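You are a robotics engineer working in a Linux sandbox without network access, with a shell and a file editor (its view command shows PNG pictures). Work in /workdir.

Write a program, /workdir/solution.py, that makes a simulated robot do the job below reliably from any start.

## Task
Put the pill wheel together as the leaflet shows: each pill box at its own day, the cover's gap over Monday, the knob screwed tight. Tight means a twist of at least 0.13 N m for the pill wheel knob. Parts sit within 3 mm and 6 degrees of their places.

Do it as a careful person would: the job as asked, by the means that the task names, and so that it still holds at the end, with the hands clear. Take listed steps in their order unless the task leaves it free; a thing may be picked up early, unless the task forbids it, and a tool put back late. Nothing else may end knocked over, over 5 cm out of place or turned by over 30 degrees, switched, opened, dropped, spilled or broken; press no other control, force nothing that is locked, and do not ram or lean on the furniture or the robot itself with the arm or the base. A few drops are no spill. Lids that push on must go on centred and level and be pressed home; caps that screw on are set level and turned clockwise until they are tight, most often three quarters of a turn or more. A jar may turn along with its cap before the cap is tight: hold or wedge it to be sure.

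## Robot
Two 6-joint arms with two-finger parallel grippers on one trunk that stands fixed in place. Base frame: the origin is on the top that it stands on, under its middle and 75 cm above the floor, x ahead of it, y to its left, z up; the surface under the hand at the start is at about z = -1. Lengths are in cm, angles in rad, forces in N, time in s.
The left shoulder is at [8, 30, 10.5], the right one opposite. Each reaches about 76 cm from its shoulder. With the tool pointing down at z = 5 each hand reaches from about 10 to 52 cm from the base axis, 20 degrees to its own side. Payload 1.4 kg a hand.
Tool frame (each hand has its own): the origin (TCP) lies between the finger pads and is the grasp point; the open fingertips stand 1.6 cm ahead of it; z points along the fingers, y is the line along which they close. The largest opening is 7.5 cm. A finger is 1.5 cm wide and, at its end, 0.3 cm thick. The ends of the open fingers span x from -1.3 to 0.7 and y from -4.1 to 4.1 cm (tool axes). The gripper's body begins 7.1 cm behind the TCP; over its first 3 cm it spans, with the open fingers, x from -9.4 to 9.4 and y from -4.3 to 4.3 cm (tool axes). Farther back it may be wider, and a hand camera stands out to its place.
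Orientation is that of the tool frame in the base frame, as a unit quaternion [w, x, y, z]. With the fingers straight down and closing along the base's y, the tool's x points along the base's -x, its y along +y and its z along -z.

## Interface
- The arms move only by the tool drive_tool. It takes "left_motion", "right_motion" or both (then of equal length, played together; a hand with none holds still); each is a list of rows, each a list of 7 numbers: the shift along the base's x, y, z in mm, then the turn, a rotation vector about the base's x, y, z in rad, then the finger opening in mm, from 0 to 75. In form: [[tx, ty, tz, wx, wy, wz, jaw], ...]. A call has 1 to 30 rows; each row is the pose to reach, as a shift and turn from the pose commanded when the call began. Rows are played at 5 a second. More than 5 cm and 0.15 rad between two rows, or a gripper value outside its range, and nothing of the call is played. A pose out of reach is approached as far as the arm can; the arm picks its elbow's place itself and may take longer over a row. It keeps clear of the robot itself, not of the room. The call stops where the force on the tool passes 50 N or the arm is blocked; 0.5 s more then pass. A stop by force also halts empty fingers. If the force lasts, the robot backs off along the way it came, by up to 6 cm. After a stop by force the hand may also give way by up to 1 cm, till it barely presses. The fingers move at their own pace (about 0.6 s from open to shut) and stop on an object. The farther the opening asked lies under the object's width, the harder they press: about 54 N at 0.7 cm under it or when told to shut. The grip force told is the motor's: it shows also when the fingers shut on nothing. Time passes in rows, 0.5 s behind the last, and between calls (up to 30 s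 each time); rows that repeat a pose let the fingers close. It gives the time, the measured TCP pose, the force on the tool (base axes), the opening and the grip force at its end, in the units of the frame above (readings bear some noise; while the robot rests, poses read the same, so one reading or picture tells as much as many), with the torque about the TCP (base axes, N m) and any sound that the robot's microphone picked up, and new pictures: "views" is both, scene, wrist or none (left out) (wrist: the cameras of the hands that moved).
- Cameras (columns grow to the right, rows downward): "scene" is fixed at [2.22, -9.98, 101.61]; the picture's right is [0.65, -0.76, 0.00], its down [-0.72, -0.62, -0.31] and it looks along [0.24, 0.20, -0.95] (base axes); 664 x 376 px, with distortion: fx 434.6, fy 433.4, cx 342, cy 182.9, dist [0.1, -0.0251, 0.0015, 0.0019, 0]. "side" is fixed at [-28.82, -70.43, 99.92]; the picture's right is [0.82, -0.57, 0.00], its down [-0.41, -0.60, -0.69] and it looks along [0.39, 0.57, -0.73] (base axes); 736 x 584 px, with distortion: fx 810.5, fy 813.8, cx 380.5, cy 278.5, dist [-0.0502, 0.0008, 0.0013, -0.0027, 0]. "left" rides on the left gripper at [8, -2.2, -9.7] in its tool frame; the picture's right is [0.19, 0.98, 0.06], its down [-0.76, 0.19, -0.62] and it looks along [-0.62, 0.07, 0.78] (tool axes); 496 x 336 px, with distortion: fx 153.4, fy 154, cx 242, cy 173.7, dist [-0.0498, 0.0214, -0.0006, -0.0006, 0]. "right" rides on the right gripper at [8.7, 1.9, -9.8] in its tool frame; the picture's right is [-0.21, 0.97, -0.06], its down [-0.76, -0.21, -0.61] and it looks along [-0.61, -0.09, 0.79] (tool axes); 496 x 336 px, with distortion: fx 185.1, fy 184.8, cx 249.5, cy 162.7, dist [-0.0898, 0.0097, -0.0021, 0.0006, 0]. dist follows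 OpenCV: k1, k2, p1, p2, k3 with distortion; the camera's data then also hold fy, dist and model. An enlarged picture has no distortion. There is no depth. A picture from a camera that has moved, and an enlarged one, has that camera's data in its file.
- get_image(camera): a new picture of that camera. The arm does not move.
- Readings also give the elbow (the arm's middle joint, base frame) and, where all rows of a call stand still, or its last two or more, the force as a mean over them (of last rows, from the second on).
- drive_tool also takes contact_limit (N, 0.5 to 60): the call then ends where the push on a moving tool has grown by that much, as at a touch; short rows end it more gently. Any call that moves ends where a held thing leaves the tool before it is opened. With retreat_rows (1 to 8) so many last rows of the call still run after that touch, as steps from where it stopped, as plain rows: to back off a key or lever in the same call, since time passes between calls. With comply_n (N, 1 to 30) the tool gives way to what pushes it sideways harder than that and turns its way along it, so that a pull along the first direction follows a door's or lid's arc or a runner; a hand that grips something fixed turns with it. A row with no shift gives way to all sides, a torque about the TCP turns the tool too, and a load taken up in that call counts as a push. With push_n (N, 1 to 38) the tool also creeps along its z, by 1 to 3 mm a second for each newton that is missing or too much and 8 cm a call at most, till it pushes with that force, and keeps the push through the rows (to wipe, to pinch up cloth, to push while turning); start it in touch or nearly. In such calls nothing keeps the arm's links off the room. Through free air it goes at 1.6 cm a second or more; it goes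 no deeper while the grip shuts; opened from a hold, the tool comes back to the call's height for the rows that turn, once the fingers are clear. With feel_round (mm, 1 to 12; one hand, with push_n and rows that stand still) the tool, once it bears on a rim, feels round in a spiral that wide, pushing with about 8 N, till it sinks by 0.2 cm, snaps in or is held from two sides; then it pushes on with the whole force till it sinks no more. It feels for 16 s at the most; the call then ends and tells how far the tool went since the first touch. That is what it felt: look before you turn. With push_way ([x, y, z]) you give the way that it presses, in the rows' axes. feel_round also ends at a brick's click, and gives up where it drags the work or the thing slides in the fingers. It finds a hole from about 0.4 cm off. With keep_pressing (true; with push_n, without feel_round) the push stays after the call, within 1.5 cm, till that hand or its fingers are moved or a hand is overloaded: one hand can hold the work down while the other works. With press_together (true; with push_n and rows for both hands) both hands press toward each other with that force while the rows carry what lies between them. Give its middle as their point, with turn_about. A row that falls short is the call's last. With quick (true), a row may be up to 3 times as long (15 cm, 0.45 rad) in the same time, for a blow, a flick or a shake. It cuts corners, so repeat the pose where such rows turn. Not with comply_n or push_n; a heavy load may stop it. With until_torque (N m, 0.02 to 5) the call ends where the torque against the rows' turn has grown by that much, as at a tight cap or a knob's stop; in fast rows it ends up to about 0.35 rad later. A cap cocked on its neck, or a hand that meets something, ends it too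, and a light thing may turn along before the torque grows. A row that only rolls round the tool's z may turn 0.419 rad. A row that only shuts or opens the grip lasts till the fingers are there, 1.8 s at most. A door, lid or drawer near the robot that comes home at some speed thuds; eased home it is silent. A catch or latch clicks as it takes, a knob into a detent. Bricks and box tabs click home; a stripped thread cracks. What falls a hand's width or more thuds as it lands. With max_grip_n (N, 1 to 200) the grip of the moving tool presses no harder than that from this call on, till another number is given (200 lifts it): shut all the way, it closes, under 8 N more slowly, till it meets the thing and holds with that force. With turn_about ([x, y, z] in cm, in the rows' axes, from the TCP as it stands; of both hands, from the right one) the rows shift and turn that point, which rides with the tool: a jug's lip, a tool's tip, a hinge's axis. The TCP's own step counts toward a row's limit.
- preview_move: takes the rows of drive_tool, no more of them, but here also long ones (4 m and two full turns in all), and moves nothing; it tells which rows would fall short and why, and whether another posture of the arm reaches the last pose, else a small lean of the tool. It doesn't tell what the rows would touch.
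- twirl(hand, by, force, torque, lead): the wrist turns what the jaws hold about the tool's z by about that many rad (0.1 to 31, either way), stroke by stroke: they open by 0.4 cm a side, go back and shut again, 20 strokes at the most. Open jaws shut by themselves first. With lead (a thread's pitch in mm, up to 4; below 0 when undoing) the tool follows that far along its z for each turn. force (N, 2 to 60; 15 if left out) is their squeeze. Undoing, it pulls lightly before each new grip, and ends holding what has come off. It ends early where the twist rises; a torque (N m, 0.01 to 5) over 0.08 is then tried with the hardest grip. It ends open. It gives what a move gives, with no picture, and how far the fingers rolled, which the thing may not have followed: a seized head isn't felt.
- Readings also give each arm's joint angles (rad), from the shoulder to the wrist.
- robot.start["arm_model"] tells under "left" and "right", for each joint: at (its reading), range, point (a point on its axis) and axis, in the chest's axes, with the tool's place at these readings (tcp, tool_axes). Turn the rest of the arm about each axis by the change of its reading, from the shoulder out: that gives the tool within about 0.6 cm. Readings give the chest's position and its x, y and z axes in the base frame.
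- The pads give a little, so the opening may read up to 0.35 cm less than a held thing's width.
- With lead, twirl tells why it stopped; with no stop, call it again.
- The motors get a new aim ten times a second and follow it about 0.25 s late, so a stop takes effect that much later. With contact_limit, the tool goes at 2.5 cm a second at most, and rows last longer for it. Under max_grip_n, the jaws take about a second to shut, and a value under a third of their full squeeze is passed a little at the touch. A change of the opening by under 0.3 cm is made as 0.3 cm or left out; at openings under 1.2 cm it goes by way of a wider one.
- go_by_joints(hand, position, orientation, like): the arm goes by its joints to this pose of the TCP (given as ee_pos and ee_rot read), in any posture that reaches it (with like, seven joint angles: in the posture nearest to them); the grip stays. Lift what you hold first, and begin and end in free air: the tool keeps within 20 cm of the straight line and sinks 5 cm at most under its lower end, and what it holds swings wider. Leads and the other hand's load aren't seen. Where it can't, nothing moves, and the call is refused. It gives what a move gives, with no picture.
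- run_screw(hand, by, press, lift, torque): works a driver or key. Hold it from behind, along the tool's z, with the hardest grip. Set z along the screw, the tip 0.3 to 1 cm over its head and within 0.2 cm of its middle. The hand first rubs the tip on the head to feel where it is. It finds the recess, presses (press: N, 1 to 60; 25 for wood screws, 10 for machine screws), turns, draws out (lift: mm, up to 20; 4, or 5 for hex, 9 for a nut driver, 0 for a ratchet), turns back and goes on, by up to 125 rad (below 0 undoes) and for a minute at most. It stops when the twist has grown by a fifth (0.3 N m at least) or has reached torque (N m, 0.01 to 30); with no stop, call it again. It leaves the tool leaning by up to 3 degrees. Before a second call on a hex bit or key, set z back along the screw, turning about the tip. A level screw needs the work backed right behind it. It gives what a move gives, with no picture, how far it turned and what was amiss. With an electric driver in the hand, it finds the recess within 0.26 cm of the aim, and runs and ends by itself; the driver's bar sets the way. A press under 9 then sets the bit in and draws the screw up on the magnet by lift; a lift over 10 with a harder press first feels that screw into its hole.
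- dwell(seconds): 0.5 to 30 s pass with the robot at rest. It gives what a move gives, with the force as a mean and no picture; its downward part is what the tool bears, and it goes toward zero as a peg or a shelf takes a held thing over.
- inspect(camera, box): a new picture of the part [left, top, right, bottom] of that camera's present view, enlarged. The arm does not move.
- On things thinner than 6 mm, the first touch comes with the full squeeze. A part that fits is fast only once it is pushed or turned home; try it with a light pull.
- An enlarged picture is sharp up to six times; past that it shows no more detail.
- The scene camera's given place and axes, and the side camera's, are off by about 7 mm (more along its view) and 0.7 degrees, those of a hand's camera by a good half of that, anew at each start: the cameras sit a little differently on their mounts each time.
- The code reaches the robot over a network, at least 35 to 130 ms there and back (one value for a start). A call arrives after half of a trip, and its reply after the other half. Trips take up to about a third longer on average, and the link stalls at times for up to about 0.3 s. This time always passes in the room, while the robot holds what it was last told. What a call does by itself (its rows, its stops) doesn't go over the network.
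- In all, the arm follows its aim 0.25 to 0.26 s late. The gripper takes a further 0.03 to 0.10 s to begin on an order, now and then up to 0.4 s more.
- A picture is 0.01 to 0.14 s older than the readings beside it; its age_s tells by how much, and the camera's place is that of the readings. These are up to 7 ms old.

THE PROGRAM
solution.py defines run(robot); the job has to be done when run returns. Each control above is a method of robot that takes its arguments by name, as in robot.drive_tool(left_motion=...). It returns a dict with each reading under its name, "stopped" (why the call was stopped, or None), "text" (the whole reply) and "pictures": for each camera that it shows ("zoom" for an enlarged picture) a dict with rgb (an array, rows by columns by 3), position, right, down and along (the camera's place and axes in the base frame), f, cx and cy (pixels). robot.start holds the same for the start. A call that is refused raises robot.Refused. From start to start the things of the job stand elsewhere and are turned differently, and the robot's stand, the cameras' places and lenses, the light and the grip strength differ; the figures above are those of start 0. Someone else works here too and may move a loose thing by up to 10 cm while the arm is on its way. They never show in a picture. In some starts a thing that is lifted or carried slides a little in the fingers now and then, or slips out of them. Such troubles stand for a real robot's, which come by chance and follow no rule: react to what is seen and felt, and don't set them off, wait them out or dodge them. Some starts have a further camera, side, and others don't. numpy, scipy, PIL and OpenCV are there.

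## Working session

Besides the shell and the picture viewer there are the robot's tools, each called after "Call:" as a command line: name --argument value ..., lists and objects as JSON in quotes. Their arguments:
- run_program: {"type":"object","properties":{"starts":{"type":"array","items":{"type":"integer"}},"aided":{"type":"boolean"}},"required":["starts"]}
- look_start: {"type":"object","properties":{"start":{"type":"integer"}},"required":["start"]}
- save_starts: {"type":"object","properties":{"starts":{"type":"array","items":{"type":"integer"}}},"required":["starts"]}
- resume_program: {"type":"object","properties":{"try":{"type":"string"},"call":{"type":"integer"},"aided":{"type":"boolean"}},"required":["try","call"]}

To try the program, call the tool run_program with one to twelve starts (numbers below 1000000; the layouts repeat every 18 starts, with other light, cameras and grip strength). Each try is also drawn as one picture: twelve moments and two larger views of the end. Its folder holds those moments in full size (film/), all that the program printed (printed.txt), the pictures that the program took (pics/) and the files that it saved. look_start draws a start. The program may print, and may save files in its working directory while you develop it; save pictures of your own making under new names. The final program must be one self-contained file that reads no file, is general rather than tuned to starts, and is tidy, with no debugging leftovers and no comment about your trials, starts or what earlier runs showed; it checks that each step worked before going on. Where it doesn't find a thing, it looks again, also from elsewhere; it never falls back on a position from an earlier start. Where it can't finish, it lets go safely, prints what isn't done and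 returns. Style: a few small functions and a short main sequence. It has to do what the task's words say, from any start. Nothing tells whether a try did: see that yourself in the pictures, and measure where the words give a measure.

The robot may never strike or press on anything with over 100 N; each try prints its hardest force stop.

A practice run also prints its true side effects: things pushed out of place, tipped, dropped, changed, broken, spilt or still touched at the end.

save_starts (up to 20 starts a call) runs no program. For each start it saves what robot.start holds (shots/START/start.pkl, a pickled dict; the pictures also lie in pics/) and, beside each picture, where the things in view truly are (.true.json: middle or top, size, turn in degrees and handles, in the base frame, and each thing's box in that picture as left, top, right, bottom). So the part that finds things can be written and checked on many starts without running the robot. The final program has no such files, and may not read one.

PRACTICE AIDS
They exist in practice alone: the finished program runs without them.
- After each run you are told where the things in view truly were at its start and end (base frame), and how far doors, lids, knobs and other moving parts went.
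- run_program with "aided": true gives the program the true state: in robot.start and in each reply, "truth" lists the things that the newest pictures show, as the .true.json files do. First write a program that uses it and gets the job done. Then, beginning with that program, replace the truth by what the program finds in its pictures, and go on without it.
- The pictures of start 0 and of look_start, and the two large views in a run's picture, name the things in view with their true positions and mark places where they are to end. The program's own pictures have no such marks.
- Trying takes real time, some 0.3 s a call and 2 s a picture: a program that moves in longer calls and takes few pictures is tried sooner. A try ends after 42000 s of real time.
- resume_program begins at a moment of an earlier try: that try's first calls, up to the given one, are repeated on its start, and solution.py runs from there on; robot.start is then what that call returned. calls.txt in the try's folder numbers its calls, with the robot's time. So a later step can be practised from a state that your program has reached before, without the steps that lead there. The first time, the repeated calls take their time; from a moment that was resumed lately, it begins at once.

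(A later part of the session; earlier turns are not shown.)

```bash
cd /workdir && wc -l src/*.py && cat src/p3_arm.py
```

```text
  142 src/p1_shapes.py
  244 src/p2_vision.py
  198 src/p3_arm.py
  272 src/p4_bench.py
  190 src/p5_survey.py
  118 src/p6_plan.py
  279 src/p7_task.py
 1443 total

# ---------------------------------------------------------------- an arm

SLOW = 0.12  # share of the full pace
LAG = np.array([7, 20, 15, 11, 9, 9]) / 1000  # about how far friction holds each joint behind its aim


def damped(slopes, errors):
    """For each posture, the joint steps that best take its error away."""
    return np.linalg.solve(slopes @ slopes.swapaxes(1, 2) + 0.2 * np.eye(6), slopes @ errors[..., None])[..., 0]


class Arm(Eye):
    """Kinematics, hand camera and friction-compensated motion of one arm."""

    JOINTS = [0, 1, 3, 4, 5, 6]

    def __init__(self, robot, name):
        super().__init__(robot, name)
        model, chest = robot.start["arm_model"][name], np.array(robot.start["chest position"])
        self.zero, self.range, self.points, axes = (
            np.array(model[key])[self.JOINTS] for key in ("at", "range", "point", "axis"))
        self.points += chest
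        self.axes = axes / norm(axes, axis=1, keepdims=True)
        self.home = pose(model["tcp"] + chest, Rotation.from_matrix(np.transpose(model["tool_axes"])).as_rotvec())
        self.foot = self.points[0, :2]
        self.bias = np.zeros(6)  # true joint angles less their readings
        self.lag = np.array([-LAG, LAG])  # going down, going up
        self.take(robot.start)
        self.aim, self.aim_known, self.jaw = self.q, False, 7.5
        self.mount = inv(self.tool) @ self.lens.pose
        self.load = self.hold = None  # the part in the fingers, and its pose in the tool's frame

    def take(self, reply):
        """Takes over a reply; the joint angles are refined by the pose read with them."""
        w, *xyz = reply[self.name + "_ee_rot"]
        read = pose(reply[self.name + "_ee_pos"], Rotation.from_quat([*xyz, w]).as_rotvec())
        angles = np.array(reply[self.name + "_joint angles"])[self.JOINTS]
        tool, places, axes = self.chain(angles)
        weights = np.repeat([0.04, 0.6], 3)
        slopes = np.c_[np.cross(axes, tool[:3, 3] - places), axes] * weights
        self.reading = angles + np.linalg.solve(slopes @ slopes.T + np.eye(6), slopes @ (difference(read, tool) * weights))
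        self.gap, self.reply = reply[self.name + "_finger_gap"], reply

    @property
    def q(self):
        return self.reading + self.bias

    @property
    def tool(self):
        return self.chain(self.q)[0]

    @property
    def camera(self):
        return self.tool @ self.mount

    def chain(self, q):
        """The tool's pose, and each joint's place and axis, for one or many postures."""
        frame, places, axes = np.broadcast_to(np.eye(4), (*q.shape[:-1], 4, 4)), [], []
        for angle, point, axis in zip(np.moveaxis(q - self.zero, -1, 0), self.points, self.axes):
            places.append(frame[..., :3, :3] @ point + frame[..., :3, 3])
            axes.append(frame[..., :3, :3] @ axis)
            screw = np.zeros((4, 4))
            screw[:3, :3], screw[:3, 3] = np.cross(np.eye(3), axis), np.cross(point, axis)
            angle = np.asarray(angle)[..., None, None]
            frame = frame @ (np.eye(4) + np.sin(angle) * screw + (1 - np.cos(angle)) * (screw @ screw))
        return frame @ self.home, np.stack(places, -2), np.stack(axes, -2)

    def solve(self, goals, seed=None, margin=0.06):
        """Postures nearest to the goals, position first, and whether each goal is reached."""
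        low, high = self.range.T + self.bias + [[margin], [-margin]]
        low[2] = 0.48 + margin  # short of a straight elbow
        q = np.zeros((len(goals), 6)) + ([0, 0.5, 1.4, 1.2, np.pi / 2, 0] if seed is None else seed)
        if seed is None:
            bearing = np.angle((goals[:, :2, 3] - self.foot) @ (1, 1j))
            roll = np.angle(goals[:, :2, 1] @ (1, 1j) * np.exp(-1j * (bearing + np.pi / 2)))
            q[:, 0], q[:, 5] = bearing * self.axes[0, 2], roll * self.axes[5, 2]
        weights = np.array([1, 1, 1, 4, 4, 4])
        for _ in range(12):
            tool, places, axes = self.chain(q)
            error = difference(goals, tool) * weights
            slopes = np.concatenate([np.cross(axes, tool[:, None, :3, 3] - places), axes], 2) * weights
            step = damped(slopes, error)
            slopes[((q <= low) & (step < 0)) | ((q >= high) & (step > 0))] = 0
            step = damped(slopes, error)
            q = np.clip(q + step / np.maximum(1, abs(step).max(1, keepdims=True) / 0.5), low, high)
        return q, norm(error, axis=1) < 0.03

    def posture(self, goal):
        return self.solve(goal[None], self.q)[0][0]

    def between(self, a, b, pace=1.0):
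        """Postures from a to b that lie a row apart."""
        tools = self.chain(np.linspace(a, b, 9))[0]
        steps = difference(tools[1:], tools[:-1])
        rows = 8 * max(norm(steps[:, :3], axis=1).max() / 4, norm(steps[:, 3:], axis=1).max() / 0.14)
        return list(np.linspace(a, b, 2 + int(rows / pace))[1:])

    def motion(self, aims):
        steps = difference(self.chain(aims)[0], self.chain(self.aim)[0]) * (10, 10, 10, 1, 1, 1)
        return {self.name + "_motion": np.c_[steps, np.full(len(aims), 10 * self.jaw)].tolist()}

    def keeps_clear(self, goal):
        """Whether the tool can be at a pose without the arm meeting the robot's body."""
        verdict = self.robot.preview_move(**self.motion(self.solve(goal[None])[0] - self.bias + LAG))["text"]
        return "body" not in verdict or "no clear posture" not in verdict

    def drive(self, aims, **options):
        """Sends the motors through these aims, given as joint readings."""
        for first in range(0, len(aims), 21):
            part = np.array(aims[first:first + 21])
            self.take(self.robot.drive_tool(**self.motion(part), views="none", **options))
            self.aim = part[-1]
            stopped = self.reply["stopped"] or next((key for key in self.reply if "out of reach" in key), None)
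            if stopped:
                self.aim, self.aim_known = self.reading, False
                self.load = None if "left the tool" in stopped else self.load
                raise Setback(f"the {self.name} arm was stopped: {stopped}")

    def follow(self, postures, pace=1.0):
        """Goes through the postures, each joint led by as much as its friction holds it back."""
        aims, here = [self.aim], self.reading
        for goal in np.asarray(postures) - self.bias:
            way = goal - here
            lead = np.where(abs(way) < 0.0008, self.lag.mean(0), np.where(way > 0, self.lag[1], self.lag[0]))
            for row in self.between(here, goal, pace):
                aims += self.between(aims[-1], row + lead)
            here = goal
        self.drive(aims[1:] + aims[-1:] * 2)

    def feel_friction(self):
        """Turns all joints to and fro in free air, to find how far they trail and where the motors aim."""
        start, leads = self.q, []
        for step in (-0.05, 0):
            self.follow([start + step], 3 * SLOW)
            leads.append(self.aim - self.reading)
        error = np.mean(leads, 0) - self.lag.mean(0)
        self.aim, self.lag, self.aim_known = self.aim - error, leads - error, True

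    def settle(self, target, learning):
        """Goes slowly to a posture in free air, and learns from how far each joint falls short."""
        way = target - self.q
        self.follow([target], SLOW)
        short = np.clip((target - self.q) * np.sign(way), -0.03, 0.005) * (abs(way) > 0.001)
        self.lag[(way > 0).astype(int), np.arange(6)] += learning * short * np.sign(way)
        self.lag = np.clip(self.lag, -2 * LAG, 2 * LAG)

    def move(self, goal, within=None):
        """Goes slowly to a nearby pose; in free air it corrects till it is `within` that many cm."""
        target = self.posture(goal)
        if not within:
            return self.follow([target], SLOW)
        for _ in range(4):
            self.settle(target, 0.35)
            if norm(difference(self.chain(target)[0], self.tool) * (1, 1, 0.8, 6, 6, 12)) < within:
                return

    def reach_for(self, point):
        """The posture that brings the load to a point by the shoulder and the wrist's two bends alone."""
        q, joints = self.q, [1, 3, 4]
        for _ in range(3):
            tool, places, axes = self.chain(q)
            load = (tool @ self.hold)[:3, 3]
            q[joints] += np.linalg.solve(np.cross(axes[joints], load - places[joints]).T, point - load)
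        return q

    def trim(self, point):
        """Bends the wrist till the shoulder alone would lower the load onto the point."""
        for slack in np.linspace(0.0014, 0.003, 10):
            way = (self.reach_for(point) - self.q) * (0, 0, 0, 1, 1, 0)
            way[abs(way) < slack] = 0
            if not way.any():
                return
            self.settle(self.q + way, 0.5)

    def set_jaw(self, opening, force=20):
        self.jaw = float(np.clip(opening, 0, 7.5))
        self.drive([self.aim] * 4, max_grip_n=force)

    def screens(self):
        fingers = [finger_sections(self.gap, side, 0.12) for side in (1, -1)]
        bodies = [np.vstack(pair) for finger in fingers for pair in zip(finger, finger[1:])]
        return [apply(inv(self.mount), body) for body in bodies + [prism(rectangle(-9.4, 0.8, -5, 5), -6.5, -10)]]

    def outline(self, q, gap):
        """Points on the forearm, the wrist, the camera and the fingers, for each posture and opening."""
        tool, places, _ = self.chain(q)
        wrist = apply(tool, [(-4.4, 0, -16.6)])[:, 0]
        motors = np.stack([wrist, places[:, 3], wrist + 1.9 * (places[:, 4] - wrist)], 1)
        points = [np.linspace(places[:, 2], places[:, 3], 9, axis=1),
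                  (motors[:, :, None] + prism(arc(4.0)[::8], -2.5)).reshape(len(q), 18, 3),
                  apply(tool @ self.mount, list(product((-1.5, 1.5), (-1.5, 1.5), (-2.6, 0.2))))]
        for side in (1, -1):
            sections = finger_sections(0, side)
            finger = np.vstack([a + (b - a) * t for a, b in zip(sections, sections[1:]) for t in (0, 0.25, 0.5, 0.75)])
            points.append(apply(tool, finger) + side * np.reshape(gap, (-1, 1, 1)) / 2 * tool[:, None, :3, 1])
        return np.concatenate(points, 1)
```

```bash
cd /workdir && cat src/p7_task.py
```

```text
# ---------------------------------------------------------------- handling the parts

def hover(bench, arm, part, grasp):
    """Looks at the part from close over it; tells whether it lies as the plan took it to."""
    planned = part.pose
    arm.jaw = min(7.5, grasp.width + 1.4)
    approach(bench, arm, raised(planned @ grasp.pose, 4.0))
    if match(bench, arm, part, planned, 1.6, bench.lean(part), 0.24):
        return norm(difference(part.pose, planned) / (2, 2, 2, 0.2, 0.2, 0.2)) < 1
    find_parts(bench, [part], [Overview(bench, arm)])
    return False


def pick(bench, arm, part, grasp):
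    arm.move(raised(part.pose @ grasp.pose, 2.2), within=0.3)
    see_part(bench, arm, part, part.pose, 0.8, bench.lean(part))
    arm.move(part.pose @ grasp.pose, within=0.15)
    grip(arm, part, grasp)
    arm.load, arm.hold = part, inv(arm.tool) @ part.pose
    arm.move(raised(arm.tool, 1.5))
    see_load(bench, arm)


def grip(arm, part, grasp):
    arm.set_jaw(0)
    if abs(arm.gap + 0.1 - grasp.width) > 0.5:
        raise Setback(f"the fingers missed the {part.name}")


def release(arm, play, lift=3.0):
    arm.set_jaw(arm.gap + play)
    arm.load = None
    arm.move(raised(arm.tool, lift))


def set_down(bench, arm, place):
    """Sets the load on the table; if it comes up again on a finger, rocks the hand on the table to pry it off."""
    part, down = arm.load, raised(place, -0.1) @ inv(arm.hold)
    approach(bench, arm, raised(down, 1.6))
    arm.move(down)
    release(arm, 1.2)
    for _ in range(4):
        if match(bench, arm, part, place) > 0.7:
            return
        see_part(bench, arm, part, arm.tool @ arm.hold, lean=0.03)
        for rock in (0, 0.3, -0.3, 0):
            arm.move(raised(down, -abs(rock)) @ pose(turn=(rock, 0, 0)))
        arm.move(raised(down, 3.0))
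    raise Setback(f"the {part.name} clings to a finger")


def stand_up(bench, arm, tipped):
    """Sets a fallen box on an edge of its bottom, and draws the fingers out so that it settles upright."""
    approach(bench, arm, raised(tipped, 2.0) @ inv(arm.hold))
    arm.move(raised(tipped, 0.6) @ inv(arm.hold), within=0.3)
    arm.move(tipped @ inv(arm.hold))
    arm.set_jaw(arm.gap + 1.2)
    arm.load = None
    arm.move(tipped @ pose((0, 0, 4.5)) @ inv(arm.hold))
    find_parts(bench, bench.loose(), overviews(bench))


def check_hold(bench, arm):
    """Measures the load, and makes sure that the fingers will clear the parts round its seat."""
    see_load(bench, arm)
    tips = np.vstack([np.vstack(np.linspace(*finger_sections(arm.gap, side)[:2], 25)) for side in (1, -1)])
    tips = apply(raised(bench.seat(arm.load), 0.2) @ inv(arm.hold), tips)
    for body in bench.wheel_bodies(arm.load):
        planes = ConvexHull(body).equations
        if (tips @ planes[:, :3].T + planes[:, 3]).max(1).min() < 0:
            raise Setback(f"the {arm.load.name} has slid in the fingers")


def lower(bench, arm, mouth):
    """Lines the held part up over a pose on the wheel and lowers it gently; tells how far past that pose it got."""
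    arm.move(bench.wheel @ raised(mouth, 0.6) @ inv(arm.hold), within=0.25)
    check_hold(bench, arm)
    for _ in range(2):
        see_wheel(bench, arm)
        arm.trim((bench.wheel @ mouth)[:3, 3])
    entered, inside = (arm.reach_for((bench.wheel @ raised(mouth, -depth))[:3, 3]) for depth in (0.5, 1.0))
    arm.follow([arm.q + (entered - arm.q) * (0, 1, 0, 0, 0, 0), inside], SLOW / 2)
    see_wheel(bench, arm)
    return -(inv(bench.wheel @ mouth) @ arm.tool @ arm.hold)[2, 3]


def insert(bench, arm, seat, mouth):
    """Lowers the held part till it is past its seat's mouth, trying round about.

    A box comes in from outside, where the gap between its neighbours is wider.
    """
    start = {"box": (1.8, 0, 4.5), "cover": (0, 0, 4.5), "knob": (0, 0, 2.8)}[arm.load.kind]
    approach(bench, arm, bench.wheel @ seat @ pose(start) @ inv(arm.hold))
    check_hold(bench, arm)
    see_wheel(bench, arm, 2.0)
    misjudged = np.zeros(2)
    for attempt in range(8):
        aside = arc(0.05 * np.sqrt(max(0, attempt - 1)), 2.4 * attempt, count=1)[0] + attempt % 2 * misjudged
        depth = lower(bench, arm, seat @ pose((*aside, mouth)))
        if depth > 0.3:
            return
        if depth < -0.8:
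            break
        # It rests on the rim, so any depth that it seems to have is an error along the line of sight.
        sight = (inv(bench.wheel @ seat) @ arm.camera)[:3, 3]
        misjudged = -depth * sight[:2] / sight[2]
        arm.move(raised(arm.tool, 0.7))
    raise Setback(f"the {arm.load.name} does not go into its seat")


def put_in(bench, arm, goal):
    """Puts the held part into its seat; the knob is only set on the stud."""
    part, seat = arm.load, bench.seat(arm.load)
    if part is bench.knob:
        seat = seat @ yawed(yaw_of(inv(bench.wheel) @ goal))
    mouth = (WALL if part.kind == "box" else POST) * bench.scale - seat[2, 3]
    insert(bench, arm, seat, mouth)
    if part is bench.cover:
        arm.move(bench.wheel @ raised(seat, 1.0) @ inv(arm.hold))
        see_load(bench, arm)
        see_wheel(bench, arm)
        arm.move(bench.wheel @ raised(seat, -0.1) @ inv(arm.hold))
    left = arm.tool @ arm.hold
    release(arm, 0.6 if part.kind == "box" else 1.2)
    see_wheel(bench, arm)
    see_part(bench, arm, part, left, lean=0.1)


def in_place(bench, part):
    if part.pose is None or part.fallen:
        return False
    aside, high, tipped, turned = {"box": (0.5, 0.22, 0.13, 0.1), "cover": (0.3, 0.25, 0.05, 0.045),
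                                   "knob": (0.3, 0.9, 0.15, np.inf)}[part.kind]
    offset = bench.offset(part)
    return norm(offset[:2, 3]) < aside and offset[2, 3] < high and tilt_of(offset) < tipped and abs(yaw_of(offset)) < turned


def install(bench, part):
    """Brings a part to its seat, by way of resting places where no single grasp will do."""
    for _ in range(10):
        arm, grasp, goal, final = plan(bench, part)
        if hover(bench, arm, part, grasp) and not in_place(bench, part):
            pick(bench, arm, part, grasp)
            finish = stand_up if part.fallen else put_in
            (finish if final else set_down)(bench, arm, goal)
        part.seated = in_place(bench, part)
        if part.seated:
            return
    raise Setback(f"the {part.name} does not stay in its seat")


def misplaced(bench, parts):
    """Looks over the wheel, and gives those of these parts that do not sit in their places."""
    arm = min(bench.arms, key=lambda arm: norm(arm.foot - bench.wheel[:2, 3]))
    for swing in (0, 0.8):
        if parts:
            approach(bench, arm, gaze(bench, arm, swing, 24))
            see_wheel(bench, arm, 2.0)
            parts = [part for part in parts if not (on_seat(bench, arm, part) and in_place(bench, part))]
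    return parts


def check_boxes(bench):
    for box in misplaced(bench, bench.boxes):
        box.seated = False
    for box in bench.boxes:
        if not box.seated:
            install(bench, box)


def check_cover(bench):
    if misplaced(bench, [bench.cover]):
        raise Setback("the cover's gap is not over Monday")


def stroke(arm, grips, down, twists):
    """Turns the knob step by step, pressing the wheel onto the table; adds to the twists felt, and tells if it's tight."""
    press, stride = 1.2, 1 if down else 3
    for end in range(stride, len(grips), stride):
        arm.follow(arm.solve(raised(grips[end - stride + 1:end + 1], -press), arm.q)[0])
        twist = arm.reply[arm.name + "_torque"][2]
        growth = twist - np.median(twists)
        twists.append(twist)
        if growth > TIGHT:
            break
        if down and growth > TIGHT / 2:
            press = 2.2
    arm.follow([arm.posture(grips[end])])
    return down and growth > TIGHT


def tighten(bench):
    """Screws the knob down in quarter turns, taking it anew for each, till the twist has grown enough."""
    knob, twists = bench.knob, [0.1] * 9
    knob.pose = bench.wheel @ raised(bench.seat(knob), 0.4)
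    arm, grasp, goal, _ = plan(bench, knob)

    def grips():
        axis = bench.wheel @ raised(bench.seat(knob), bench.offset(knob)[2, 3] + 0.1)
        return np.array([axis @ yawed(yaw_of(inv(axis) @ goal) - turn) @ grasp.pose for turn in np.linspace(0, np.pi / 2, 10)])

    arm.jaw = grasp.width + 1.2
    approach(bench, arm, goal @ grasp.pose)
    for _ in range(40):
        see_wheel(bench, arm, 1.5)
        see_part(bench, arm, knob, grips()[0] @ inv(grasp.pose), 0.8)
        arm.move(grips()[0], within=0.2)
        grip(arm, knob, grasp)
        if stroke(arm, grips(), bench.offset(knob)[2, 3] < 0.2, twists):
            return
        arm.set_jaw(grasp.width + 1.2)
        arm.follow(arm.solve(grips()[::-1], arm.q)[0])
    raise Setback("the knob does not get tight")


# ---------------------------------------------------------------- the job

def free_hands(bench):
    """Opens fingers that hold nothing loose, feels out an arm whose aim is not known, and parks both."""
    for arm in bench.arms:
        if arm.jaw == 0 and (arm.load is None or arm.gap < 1):
            release(arm, 1.4)
    for arm in sorted(bench.arms, key=lambda arm: not arm.aim_known):
        if not arm.aim_known:
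            park(bench, arm, 0)
            arm.feel_friction()
        park(bench, arm)


def unload(bench):
    for arm in bench.arms:
        if arm.load:
            set_down(bench, arm, spare_place(bench, arm))


def take_stock(bench):
    """Finds everything anew and sets down what is still held: at the start, and after a setback."""
    free_hands(bench)
    find_leaflet(bench)
    find_wheel(bench)
    if not bench.calibrated:
        calibrate(bench)
    find_parts(bench, bench.loose(), overviews(bench))
    unload(bench)


def persist(bench, step):
    """Does a step, taking stock after each setback; tells whether it got done."""
    for attempt in range(10):
        try:
            if attempt and step is not take_stock:
                take_stock(bench)
            step(bench)
            return True
        except (Setback, bench.robot.Refused) as setback:
            print(f"Looking again: {setback}.")
    return False


def run(robot):
    bench = Bench(robot)
    steps = {"finding the things": take_stock,
             **{f"seating the {box.name}": partial(install, part=box) for box in bench.boxes},
             "checking the boxes": check_boxes,
             "putting the cover on": partial(install, part=bench.cover),
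             "setting the knob on": partial(install, part=bench.knob),
             "tightening the knob": tighten,
             "letting the knob go": free_hands,
             "checking the cover": check_cover,
             "clearing the hands": free_hands}
    for done, step in enumerate(steps.values()):
        if not persist(bench, step):
            persist(bench, unload)
            persist(bench, free_hands)
            print("Not done:", ", ".join(list(steps)[done:]))
            return
    print("The pill wheel is put together.")
```

```bash
cd /workdir && cat src/p4_bench.py src/p6_plan.py
```

```text
# ---------------------------------------------------------------- the workplace

CELL, CORNER, GRID = 0.2, np.array([-40.0, -100.0]), (1000, 750)  # maps of the table; rows go along y
SLIDE = 1.5  # room kept under a carried part, in case it slides in the fingers


def cells(points):
    return (np.asarray(points)[..., :2] - CORNER) / CELL


class Bench:
    """The arms, and what is known of the things on the table."""

    def __init__(self, robot):
        self.robot = robot
        self.arms = [Arm(robot, "left"), Arm(robot, "right")]
        self.boxes = [Part(f"{day} box", "box", colour) for day, colour in DAYS.items()]
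        self.cover, self.knob = Part("cover", "cover", TEAL), Part("knob", "knob", TEAL)
        self.parts = [*self.boxes, self.cover, self.knob]
        self.scene = Eye(robot, "scene")
        self.table, self.scale, self.white = -0.5, 0.97, WHITE
        self.wheel = self.leaflet = self.overview = None
        self.ground = [arm.foot for arm in self.arms]  # places known to lie on the table
        self.calibrated = False

    def seat(self, part):
        """Where a part belongs, in the wheel's frame."""
        if part.kind == "box":
            return yawed(-self.boxes.index(part) * SECTOR) @ pose(self.scale * np.array([BOX_RADIUS, 0, FLOOR]))
        return pose((0, 0, self.scale * (SHOULDER + (HUB_HEIGHT if part is self.knob else 0))))

    def body(self, part):
        return part.shape * self.scale

    def extent(self, part):
        return COVER_DISC * self.scale if part is self.cover else self.body(part)

    def offset(self, part):
        """Where a part was last seen, in the frame of its seat."""
        return inv(self.wheel @ self.seat(part)) @ part.pose

    def wheel_bodies(self, but=None):
        seated = [part for part in self.parts if part.seated and part is not but]
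        return [body * self.scale for body in WHEEL_BODIES] + [apply(self.seat(p), 1.03 * self.body(p)) for p in seated]

    def loose(self, but=None):
        held = [arm.load for arm in self.arms]
        return [part for part in self.parts if part.pose is not None and not part.seated and part not in (but, *held)]

    def missing(self):
        return [part for part in self.parts if part.pose is None]

    def lean(self, part):
        """How far a part may be tipped where it rests."""
        return 0.15 if part.fallen or part.pose[2, 3] > self.table + 0.8 else 0.01


class Relief:
    """A height map of everything that the mover, an arm, must keep clear of; away from the work, that is the room."""

    def __init__(self, bench, mover=None, but=None):
        bodies = [prism(arc(6.5), 70)] + [prism(arc(6.0) + arm.foot, 15) for arm in bench.arms]
        bodies += [prism(rectangle(-4.2, 4.2, -10.5, 10.5) + arm.foot, 2.5) for arm in bench.arms]
        bodies += [prism(arc(11.5) + arm.foot, 45) for arm in bench.arms if mover not in (None, arm)]
        bodies += [apply(part.pose, bench.body(part)) for part in bench.loose(but)]
        if bench.cover.seated:
            bodies.append(apply(bench.wheel @ bench.seat(bench.cover), COVER_DISC * bench.scale))
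        elif bench.cover in bench.loose(but):
            bodies.append(apply(bench.cover.pose, COVER_DISC * bench.scale))
        if bench.wheel is not None:
            bodies += [apply(bench.wheel, body) for body in (PLATE * bench.scale, *bench.wheel_bodies(but))]
        if bench.leaflet is not None:
            bodies += [apply(bench.leaflet, layer) for layer in LEAFLET]
        bodies += [prism(arc(34) + arm.foot, bench.table) for arm in bench.arms]
        bodies.append(prism(np.vstack([arc(22) + place for place in bench.ground]), bench.table))
        heights = np.full(GRID, 70, np.float32)
        for body in sorted(bodies, key=lambda body: body[:, 2].max()):
            cv2.fillConvexPoly(heights, cv2.convexHull(np.rint(cells(body)).astype(np.int32)), body[:, 2].max())
        self.layers = np.array([cv2.dilate(heights, cv2.getStructuringElement(cv2.MORPH_ELLIPSE, (size, size))) + above
                                for size, above in ((1, 0.0), (7, 0.3), (19, 1.0))])

    def heights(self, points, layer=0):
        column, row = np.moveaxis(np.clip(np.rint(cells(points)).astype(int), 0, np.array(GRID[::-1]) - 1), -1, 0)
        return self.layers[layer, row, column]

    def crowding(self, points):
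        """A price for each set of points that grows as they come near to things or into them."""
        return (20, 3, 1) @ (self.heights(points, slice(None)) - points[..., 2]).max(-1).clip(0, 1.5)


def travel(bench, arm, target, low=None):
    """Goes to a posture by the shortest way that clears everything, rising and drawing in as needed."""
    relief, ends = Relief(bench, arm), np.array([arm.q, target])
    tools = arm.chain(ends)[0]
    outward = tools[:, :2, 3] - arm.foot
    ways = []
    for height, reach in product((0, 7, 9, 11, 13, 15, 19, 24), (90, 36, 26, 17)):
        goals = tools.copy()
        goals[:, 2, 3] = np.maximum(goals[:, 2, 3], bench.table + height)
        lifted = arm.solve(goals, ends)[0]
        goals[:, :2, 3] = arm.foot + outward * np.minimum(1, reach / norm(outward, axis=1, keepdims=True))
        drawn = arm.solve(goals, lifted)[0]
        way = np.array([ends[0], lifted[0], *drawn, lifted[1], ends[1]])
        postures = np.linspace(way[:-1], way[1:], 40, axis=1).reshape(-1, 6)
        points = arm.outline(postures, max(arm.gap, arm.jaw))
        if arm.load:
            load = np.vstack([bench.extent(arm.load) * (share, share, 1) for share in (1, 0.7, 0.35)])
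            points = np.concatenate([points, apply(raised(arm.chain(postures)[0], -SLIDE) @ arm.hold, load)], 1)
        steps = norm(np.diff(points, axis=0), axis=2).max(1)
        ways.append((steps @ (1 + 4 * relief.crowding(points[1:])), way))
    way = min(ways, key=lambda entry: entry[0])[1]
    arm.follow([b for a, b in zip(way[:-2], way[1:-1]) if min(abs(b - a).max(), abs(b - target).max()) > 0.02] + [target])


def park(bench, arm, bearing=1.9, roll=0.0):
    """Folds the arm and swings it out to its own side."""
    outward = np.sign(arm.foot[1]) * arm.axes[:, 2]
    target = np.array([bearing * outward[0], -0.3, 1.9, 1.4, np.pi / 2, roll * outward[5]])
    if abs(target - arm.q).max() > 0.15:
        travel(bench, arm, target)


def approach(bench, arm, goal):
    for other in bench.arms:
        if other is not arm:
            park(bench, other)
    travel(bench, arm, arm.solve(goal[None])[0][0])


# ---------------------------------------------------------------- measuring with the hand cameras

def measure(eye, guess, extent, outlines, bodies, reach, spread, turns):
    """Fits one of a thing's outlines near `guess` in a new picture; `bodies` are those that may hide it, in its frame."""
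    view = eye.look(apply(guess, np.vstack([extent + step for step in (reach + 0.3) * np.r_[np.eye(3), -np.eye(3)]])))
    screens = eye.screens()

    def model(edges, frame):
        return edges(view, frame), screens + [apply(frame, body) for body in bodies]

    frame, share = best_fit(view, inv(eye.camera) @ guess, [partial(model, edges) for edges in outlines], reach, spread, turns)
    return eye.camera @ frame, share


def see_wheel(bench, eye, reach=1.0, least=0.5):
    days = [day for day, box in enumerate(bench.boxes) if not box.seated]
    bodies = bench.wheel_bodies()
    bodies += [apply(inv(bench.wheel) @ arm.tool @ arm.hold, 1.05 * bench.body(arm.load)) for arm in bench.arms if arm.load]
    found, share = measure(eye, bench.wheel, PLATE * bench.scale, [lambda _, frame: wheel_edges(bench.scale, frame, days)],
                           bodies, reach, (1, 1, 1, 0.03, 0.03, 0.1), (0, -0.08, 0.08))
    if share < least:
        raise Setback("the wheel is not where it was")
    bench.wheel = found


def match(bench, eye, part, guess, reach=1.2, lean=0.01, swing=0.12):
    """Measures a part that may lie within `reach` of the guess, tipped and turned by about `lean` and `swing`.

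    Gives the share of its edges that were found, or 0 if it is not there.
    """
    bodies = [apply(other.pose, bench.body(other)) for other in bench.loose(part)]
    bodies += [apply(bench.wheel, body) for body in bench.wheel_bodies(part)]
    swing, step = {"box": (swing, 0.12), "cover": (max(swing, 0.42), 0.06), "knob": (0.32, 0.16)}[part.kind]
    turns = np.arange(-swing, swing + 0.01, step)
    # The sides of a box may take on the table's colour, so that only its lid stands out.
    shapes = [part.shape, LID] if part.kind == "box" and not part.fallen else [part.shape]
    found, share = measure(eye, guess, bench.extent(part), [partial(part_edges, part, shape, bench.scale) for shape in shapes],
                           [apply(inv(guess), body) for body in bodies], reach, (0.5, 0.5, 0.3, lean, lean, 0.2), turns)
    if share < (0.68 if part.fallen else 0.55):
        return 0
    part.pose = found
    return share


def see_part(bench, eye, part, guess, reach=1.2, lean=0.01):
    if not match(bench, eye, part, guess, reach, lean):
        raise Setback(f"the {part.name} is not where it should be")


def see_load(bench, arm):
    """Measures how the part sits in the fingers."""
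    see_part(bench, arm, arm.load, arm.tool @ arm.hold, 0.8, 0.03)
    arm.hold = inv(arm.tool) @ arm.load.pose


def on_seat(bench, eye, part):
    """Looks for a part where it belongs; tells whether it is there or thereabouts."""
    return match(bench, eye, part, bench.wheel @ bench.seat(part), 0.6, 0.03) > 0


def find_mount(arm):
    """Corrects the hand camera's place on the tool by the open fingers' tips; tells whether they were seen."""
    edges = finger_edges(arm.gap)
    view = arm.look(apply(arm.tool, prism(rectangle(-2, 2, -5.5, 5.5), -1, 2.5)))
    frame, share = best_fit(view, inv(arm.mount), [lambda _: (edges, [])], 2.0, (0.4, 0.4, 0.4, 1e-4, 1e-4, 0.003))
    if share > 0.7:
        arm.mount = inv(frame)
    return share > 0.7


def gaze(bench, arm, swing, height):
    """A tool pose from which the hand camera sees the whole wheel past the fingers."""
    offset = bench.wheel[:2, 3] - arm.foot
    back = max(11.0, norm(offset) - 32)
    sight = yawed(np.arctan2(*offset[::-1]) + 0.4 * swing, bench.wheel[:3, 3]) @ pose(
        (-back, 0, height), (0, np.pi - np.arctan2(back, height), 0))
    return sight @ yawed(-swing) @ pose(turn=(0, 0.25, 0)) @ pose(-arm.mount[:3, 3])


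def catch_sight(bench, arm):
    """Measures the wheel with a hand camera that may be turned from where it is read; tells whether it did."""
    wheel = bench.wheel
    for turn in prism(np.vstack([(0, 0), arc(0.08)[::8]]), 0):
        bench.wheel = arm.camera @ pose(turn=turn) @ inv(arm.camera) @ wheel
        with suppress(Setback):
            see_wheel(bench, arm, 4.0, 0.75)
            return True
    bench.wheel = wheel
    return False


def sight_wheel(bench):
    """Views of the wheel, each as the index of the camera, the joint readings and the pose in the camera's frame."""
    wheel, sightings = bench.wheel, []
    for index, arm in enumerate(bench.arms):
        mounted = False
        for swing, height in ((0.8, 24), (0, 28), (-0.8, 24), (0.2, 22), (0.7, 27), (-0.2, 26), (-0.6, 28)):
            approach(bench, arm, gaze(bench, arm, swing, height))
            mounted = mounted or find_mount(arm)
            if catch_sight(bench, arm):
                sightings.append((index, arm.reading, inv(arm.camera) @ bench.wheel))
            if mounted and sum(entry[0] == index for entry in sightings) >= 4:
                break
        else:
            raise Setback(f"the {arm.name} hand's camera does not find the wheel or the fingers")
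        bench.wheel = wheel
        park(bench, arm)
    if bench.overview.eye is bench.scene:
        see_wheel(bench, bench.scene)
        sightings.append((2, None, inv(bench.scene.camera) @ bench.wheel))
    return sightings


def calibrate(bench):
    """Finds the errors of joints and cameras, the table's height and the kit's scale from views of the wheel."""
    sightings, tips = sight_wheel(bench), pose((0, 0, 1))
    spread = [0.03] * 12 + ([0.06] * 3 + [0.005] * 3) * 2 + [0.45, 0.45, 0.8] + [0.007] * 3 + [3, 3, 0.5, 0.1, 0.05]
    noise = [[0.07] * 3 + [0.004] * 3] * 2 + [[0.05, 0.05, 0.3, 1, 1, 0.004]]

    def unpack(x):
        mounts = [tips @ pose(m[:3], m[3:]) @ inv(tips) @ arm.mount for m, arm in zip(x[12:24].reshape(2, 6), bench.arms)]
        mounts.append(bench.scene.mount @ pose(x[24:27], x[27:30]))
        wheel = yawed(yaw_of(bench.wheel) + x[33], x[30:33] + (*bench.wheel[:2, 3], bench.table))
        return x[:12].reshape(2, 6), mounts, wheel, 1 + x[34]

    def misses(x):
        biases, mounts, wheel, growth = unpack(x)
        rows = [x / spread]
        for index, reading, seen in sightings:
            stand = np.eye(4) if reading is None else bench.arms[index].chain(reading + biases[index])[0]
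            miss = difference(inv(stand @ mounts[index]) @ wheel, seen) - np.r_[(growth - 1) * seen[:3, 3], 0, 0, 0]
            rows.append(miss / noise[index])
        return np.concatenate(rows)

    result = least_squares(misses, np.zeros(35), loss="soft_l1", f_scale=2)
    if abs(result.fun).max() > 8:
        raise Setback("the views of the wheel disagree")
    biases, mounts, bench.wheel, growth = unpack(result.x)
    bench.table, bench.scale, bench.scene.mount = bench.wheel[2, 3], bench.scale * growth, mounts[2]
    for arm, bias, mount in zip(bench.arms, biases, mounts):
        arm.bias, arm.mount = bias, mount
    bench.calibrated = True

# ---------------------------------------------------------------- choosing a hand, a grasp and a way

@dataclass
class Grasp:
    pose: np.ndarray  # of the tool, in the part's frame
    width: float
    price: float
    final: bool  # whether the part can be seated with it


def grasps(bench, part):
    """Grasps from above, upright or leaning about the line along which the fingers close."""
    if part.fallen:  # from the bottom to the lid
        lines, tips = [((0, 0), np.pi / 2, BOX_HEIGHT, True)], 2.4
    elif part.kind == "box":  # from the inner side to the arc, or from a flank to the corner opposite
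        slant = np.pi / 2 + SECTOR / 2
        lines = [((0, 0), 0, 4.32, True)]
        lines += [((0.25, -0.55 * side), side * slant, 5.4, False) for side in (1, -1)]
        tips = BOX_HEIGHT * bench.scale - 1.35
    else:
        width, count = (4.14, 8) if part is bench.cover else (3.35, 4)
        lines = [((0, 0), step * np.pi / count, width, True) for step in range(count)]
        tips = 0.55
    found = []
    for (middle, line, width, final), flip, lean in product(lines, (1, -1), np.radians(range(-50, 51, 10))):
        tool = yawed(line + flip * np.pi / 2, (*np.multiply(middle, bench.scale), 0)) @ pose(turn=(0, np.pi + lean, 0))
        # The inner finger is a wedge that has to fit between the neighbouring boxes.
        tool = tool @ pose((0.47 + 0.8 * lean if final and part.kind == "box" else 0, 0, -0.8))
        tool = raised(tool, tips - apply(tool, finger_sections(0, 1)[0])[:, 2].min())
        found.append(Grasp(tool, width * bench.scale, 6 * lean ** 2 + abs(lean) + 2 * (not final), final))
    return found


def prices(bench, arm, part, places, choices, play):
    """For each place of the part and each grasp: the price of having the hand there, by room and by posture."""
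    goals = (places[:, None] @ np.array([grasp.pose for grasp in choices])).reshape(-1, 4, 4)
    gaps = np.tile([grasp.width + play for grasp in choices], len(places))
    postures, reached = arm.solve(goals, margin=0.07)
    relief, price = Relief(bench, arm, part), np.full(len(goals), np.inf)
    price[reached] = relief.crowding(arm.outline(postures[reached], gaps[reached]))
    elbow, roll = postures[:, 2], postures[:, 5]
    return (price + 15 * (abs(elbow - 1.63) - 0.8).clip(0) + 0.1 * roll ** 2).reshape(len(places), -1)


def seating_poses(bench, part):
    """For each way of seating the part, or of standing it up where it has fallen, the poses that it goes through."""
    seat = bench.wheel @ bench.seat(part)
    if part.fallen:
        tipped = pose(turn=(1.1 * part.fallen, 0, 0))
        tipped = raised(tipped, -apply(tipped, bench.body(part))[:, 2].min())
        return np.array(resting_places(bench, part) or [part.pose])[:, None] @ [tipped, tipped @ pose((0, 0, 4.5))]
    if part is bench.knob:
        return np.array([[raised(seat, height) @ yawed(start - turn) for height, turn in ((2.2, 0), (0, 0), (1, 0.8), (1, 1.6))]
                         for start in np.arange(24) * np.pi / 12])
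    return np.array([[seat, raised(seat, 3.8 if part is bench.cover else 3.0)]])


def resting_places(bench, part):
    """Free places on the table where the part can be set down to be taken again."""
    radius = 9.5 if part is bench.cover else 6.0
    ground = cv2.convexHull(np.float32(bench.ground))
    spots = np.array([spot for spot in product(range(14, 49, 2), range(-56, 57, 2))
                      if cv2.pointPolygonTest(ground, spot, True) > -2
                      and all(norm(arm.foot - spot) > 20 for arm in bench.arms)], float)
    discs = spots[:, None] + np.vstack([arc(r) for r in np.arange(0, radius + 0.1, 1)])
    free = Relief(bench, but=part).crowding(np.insert(discs, 2, bench.table + 1.2, -1)) == 0
    spots = spots[free & (bench.overview.read(bench.overview.white, discs, 0).mean(1) < 0.02)]
    wishes = [(26, 0), *(arm.foot + (24, 0) for arm in bench.arms), part.pose[:2, 3]]
    chosen = {norm(spots - wish, axis=1).argmin() for wish in wishes if len(spots)}
    return [yawed(turn * np.pi / 6, (*spots[index], bench.table)) for index in chosen for turn in range(12)]


def first_move(own, there, seated, carry):
    """The first grasp of the cheapest chain of moves to the seat, its price, and the resting place it leads to, if any.

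    The prices are: of each grasp as such, of each grasp at each place and at the seat, and of each way between places.
    """
    finishing = there + 2 * own + 4 + seated
    moving = there[:, None] + there + own + 4 + carry[..., None]
    remaining = finishing.min(1)
    for _ in range(3):
        remaining = np.minimum(remaining, (moving.min(2) + remaining).min(1))
    if finishing[0].min() <= remaining[0]:
        return finishing[0].argmin(), remaining[0], None
    place, best = np.unravel_index((moving[0] + remaining[:, None]).argmin(), there.shape)
    return best, remaining[0], place


def plan(bench, part):
    """The next move of a part: the arm, the grasp, where it goes, and whether that is its seat."""
    if part.pose is None:
        raise Setback(f"the {part.name} is nowhere in sight")
    choices, seatings = grasps(bench, part), seating_poses(bench, part)
    places = np.array([part.pose, *resting_places(bench, part)])
    own = np.array([grasp.price + 1.5 * part.tried.count(index) for index, grasp in enumerate(2 * choices)])
    there = np.hstack([prices(bench, arm, part, places, choices, 1.4) for arm in bench.arms])
    seated = np.hstack([prices(bench, arm, part, seatings.reshape(-1, 4, 4), choices, 0.2) for arm in bench.arms])
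    seated = seated.reshape(*seatings.shape[:2], -1).max(1) + np.tile([0 if g.final else np.inf for g in choices], 2)
    carry = 0.02 * norm(places[:, None, :2, 3] - places[:, :2, 3], axis=2)
    while True:
        best, price, place = first_move(own, there, seated.min(0), carry)
        if price == np.inf:
            raise Setback(f"no hand can bring the {part.name} to its seat")
        arm, grasp = bench.arms[best // len(choices)], choices[best % len(choices)]
        if arm.keeps_clear(part.pose @ grasp.pose):
            part.tried.append(best)
            return arm, grasp, seatings[seated[:, best].argmin(), 0] if place is None else places[place], place is None
        there[0, best] = np.inf


def spare_place(bench, arm):
    """The handiest place to set down what the arm holds."""
    places, grasp = np.array(resting_places(bench, arm.load)), Grasp(inv(arm.hold), arm.gap, 0, False)
    price = prices(bench, arm, arm.load, places, [grasp], 1.4)[:, 0] if len(places) else [np.inf]
    if min(price) == np.inf:
        raise Setback(f"there is no place to set the {arm.load.name} down")
    return places[np.argmin(price)]
```

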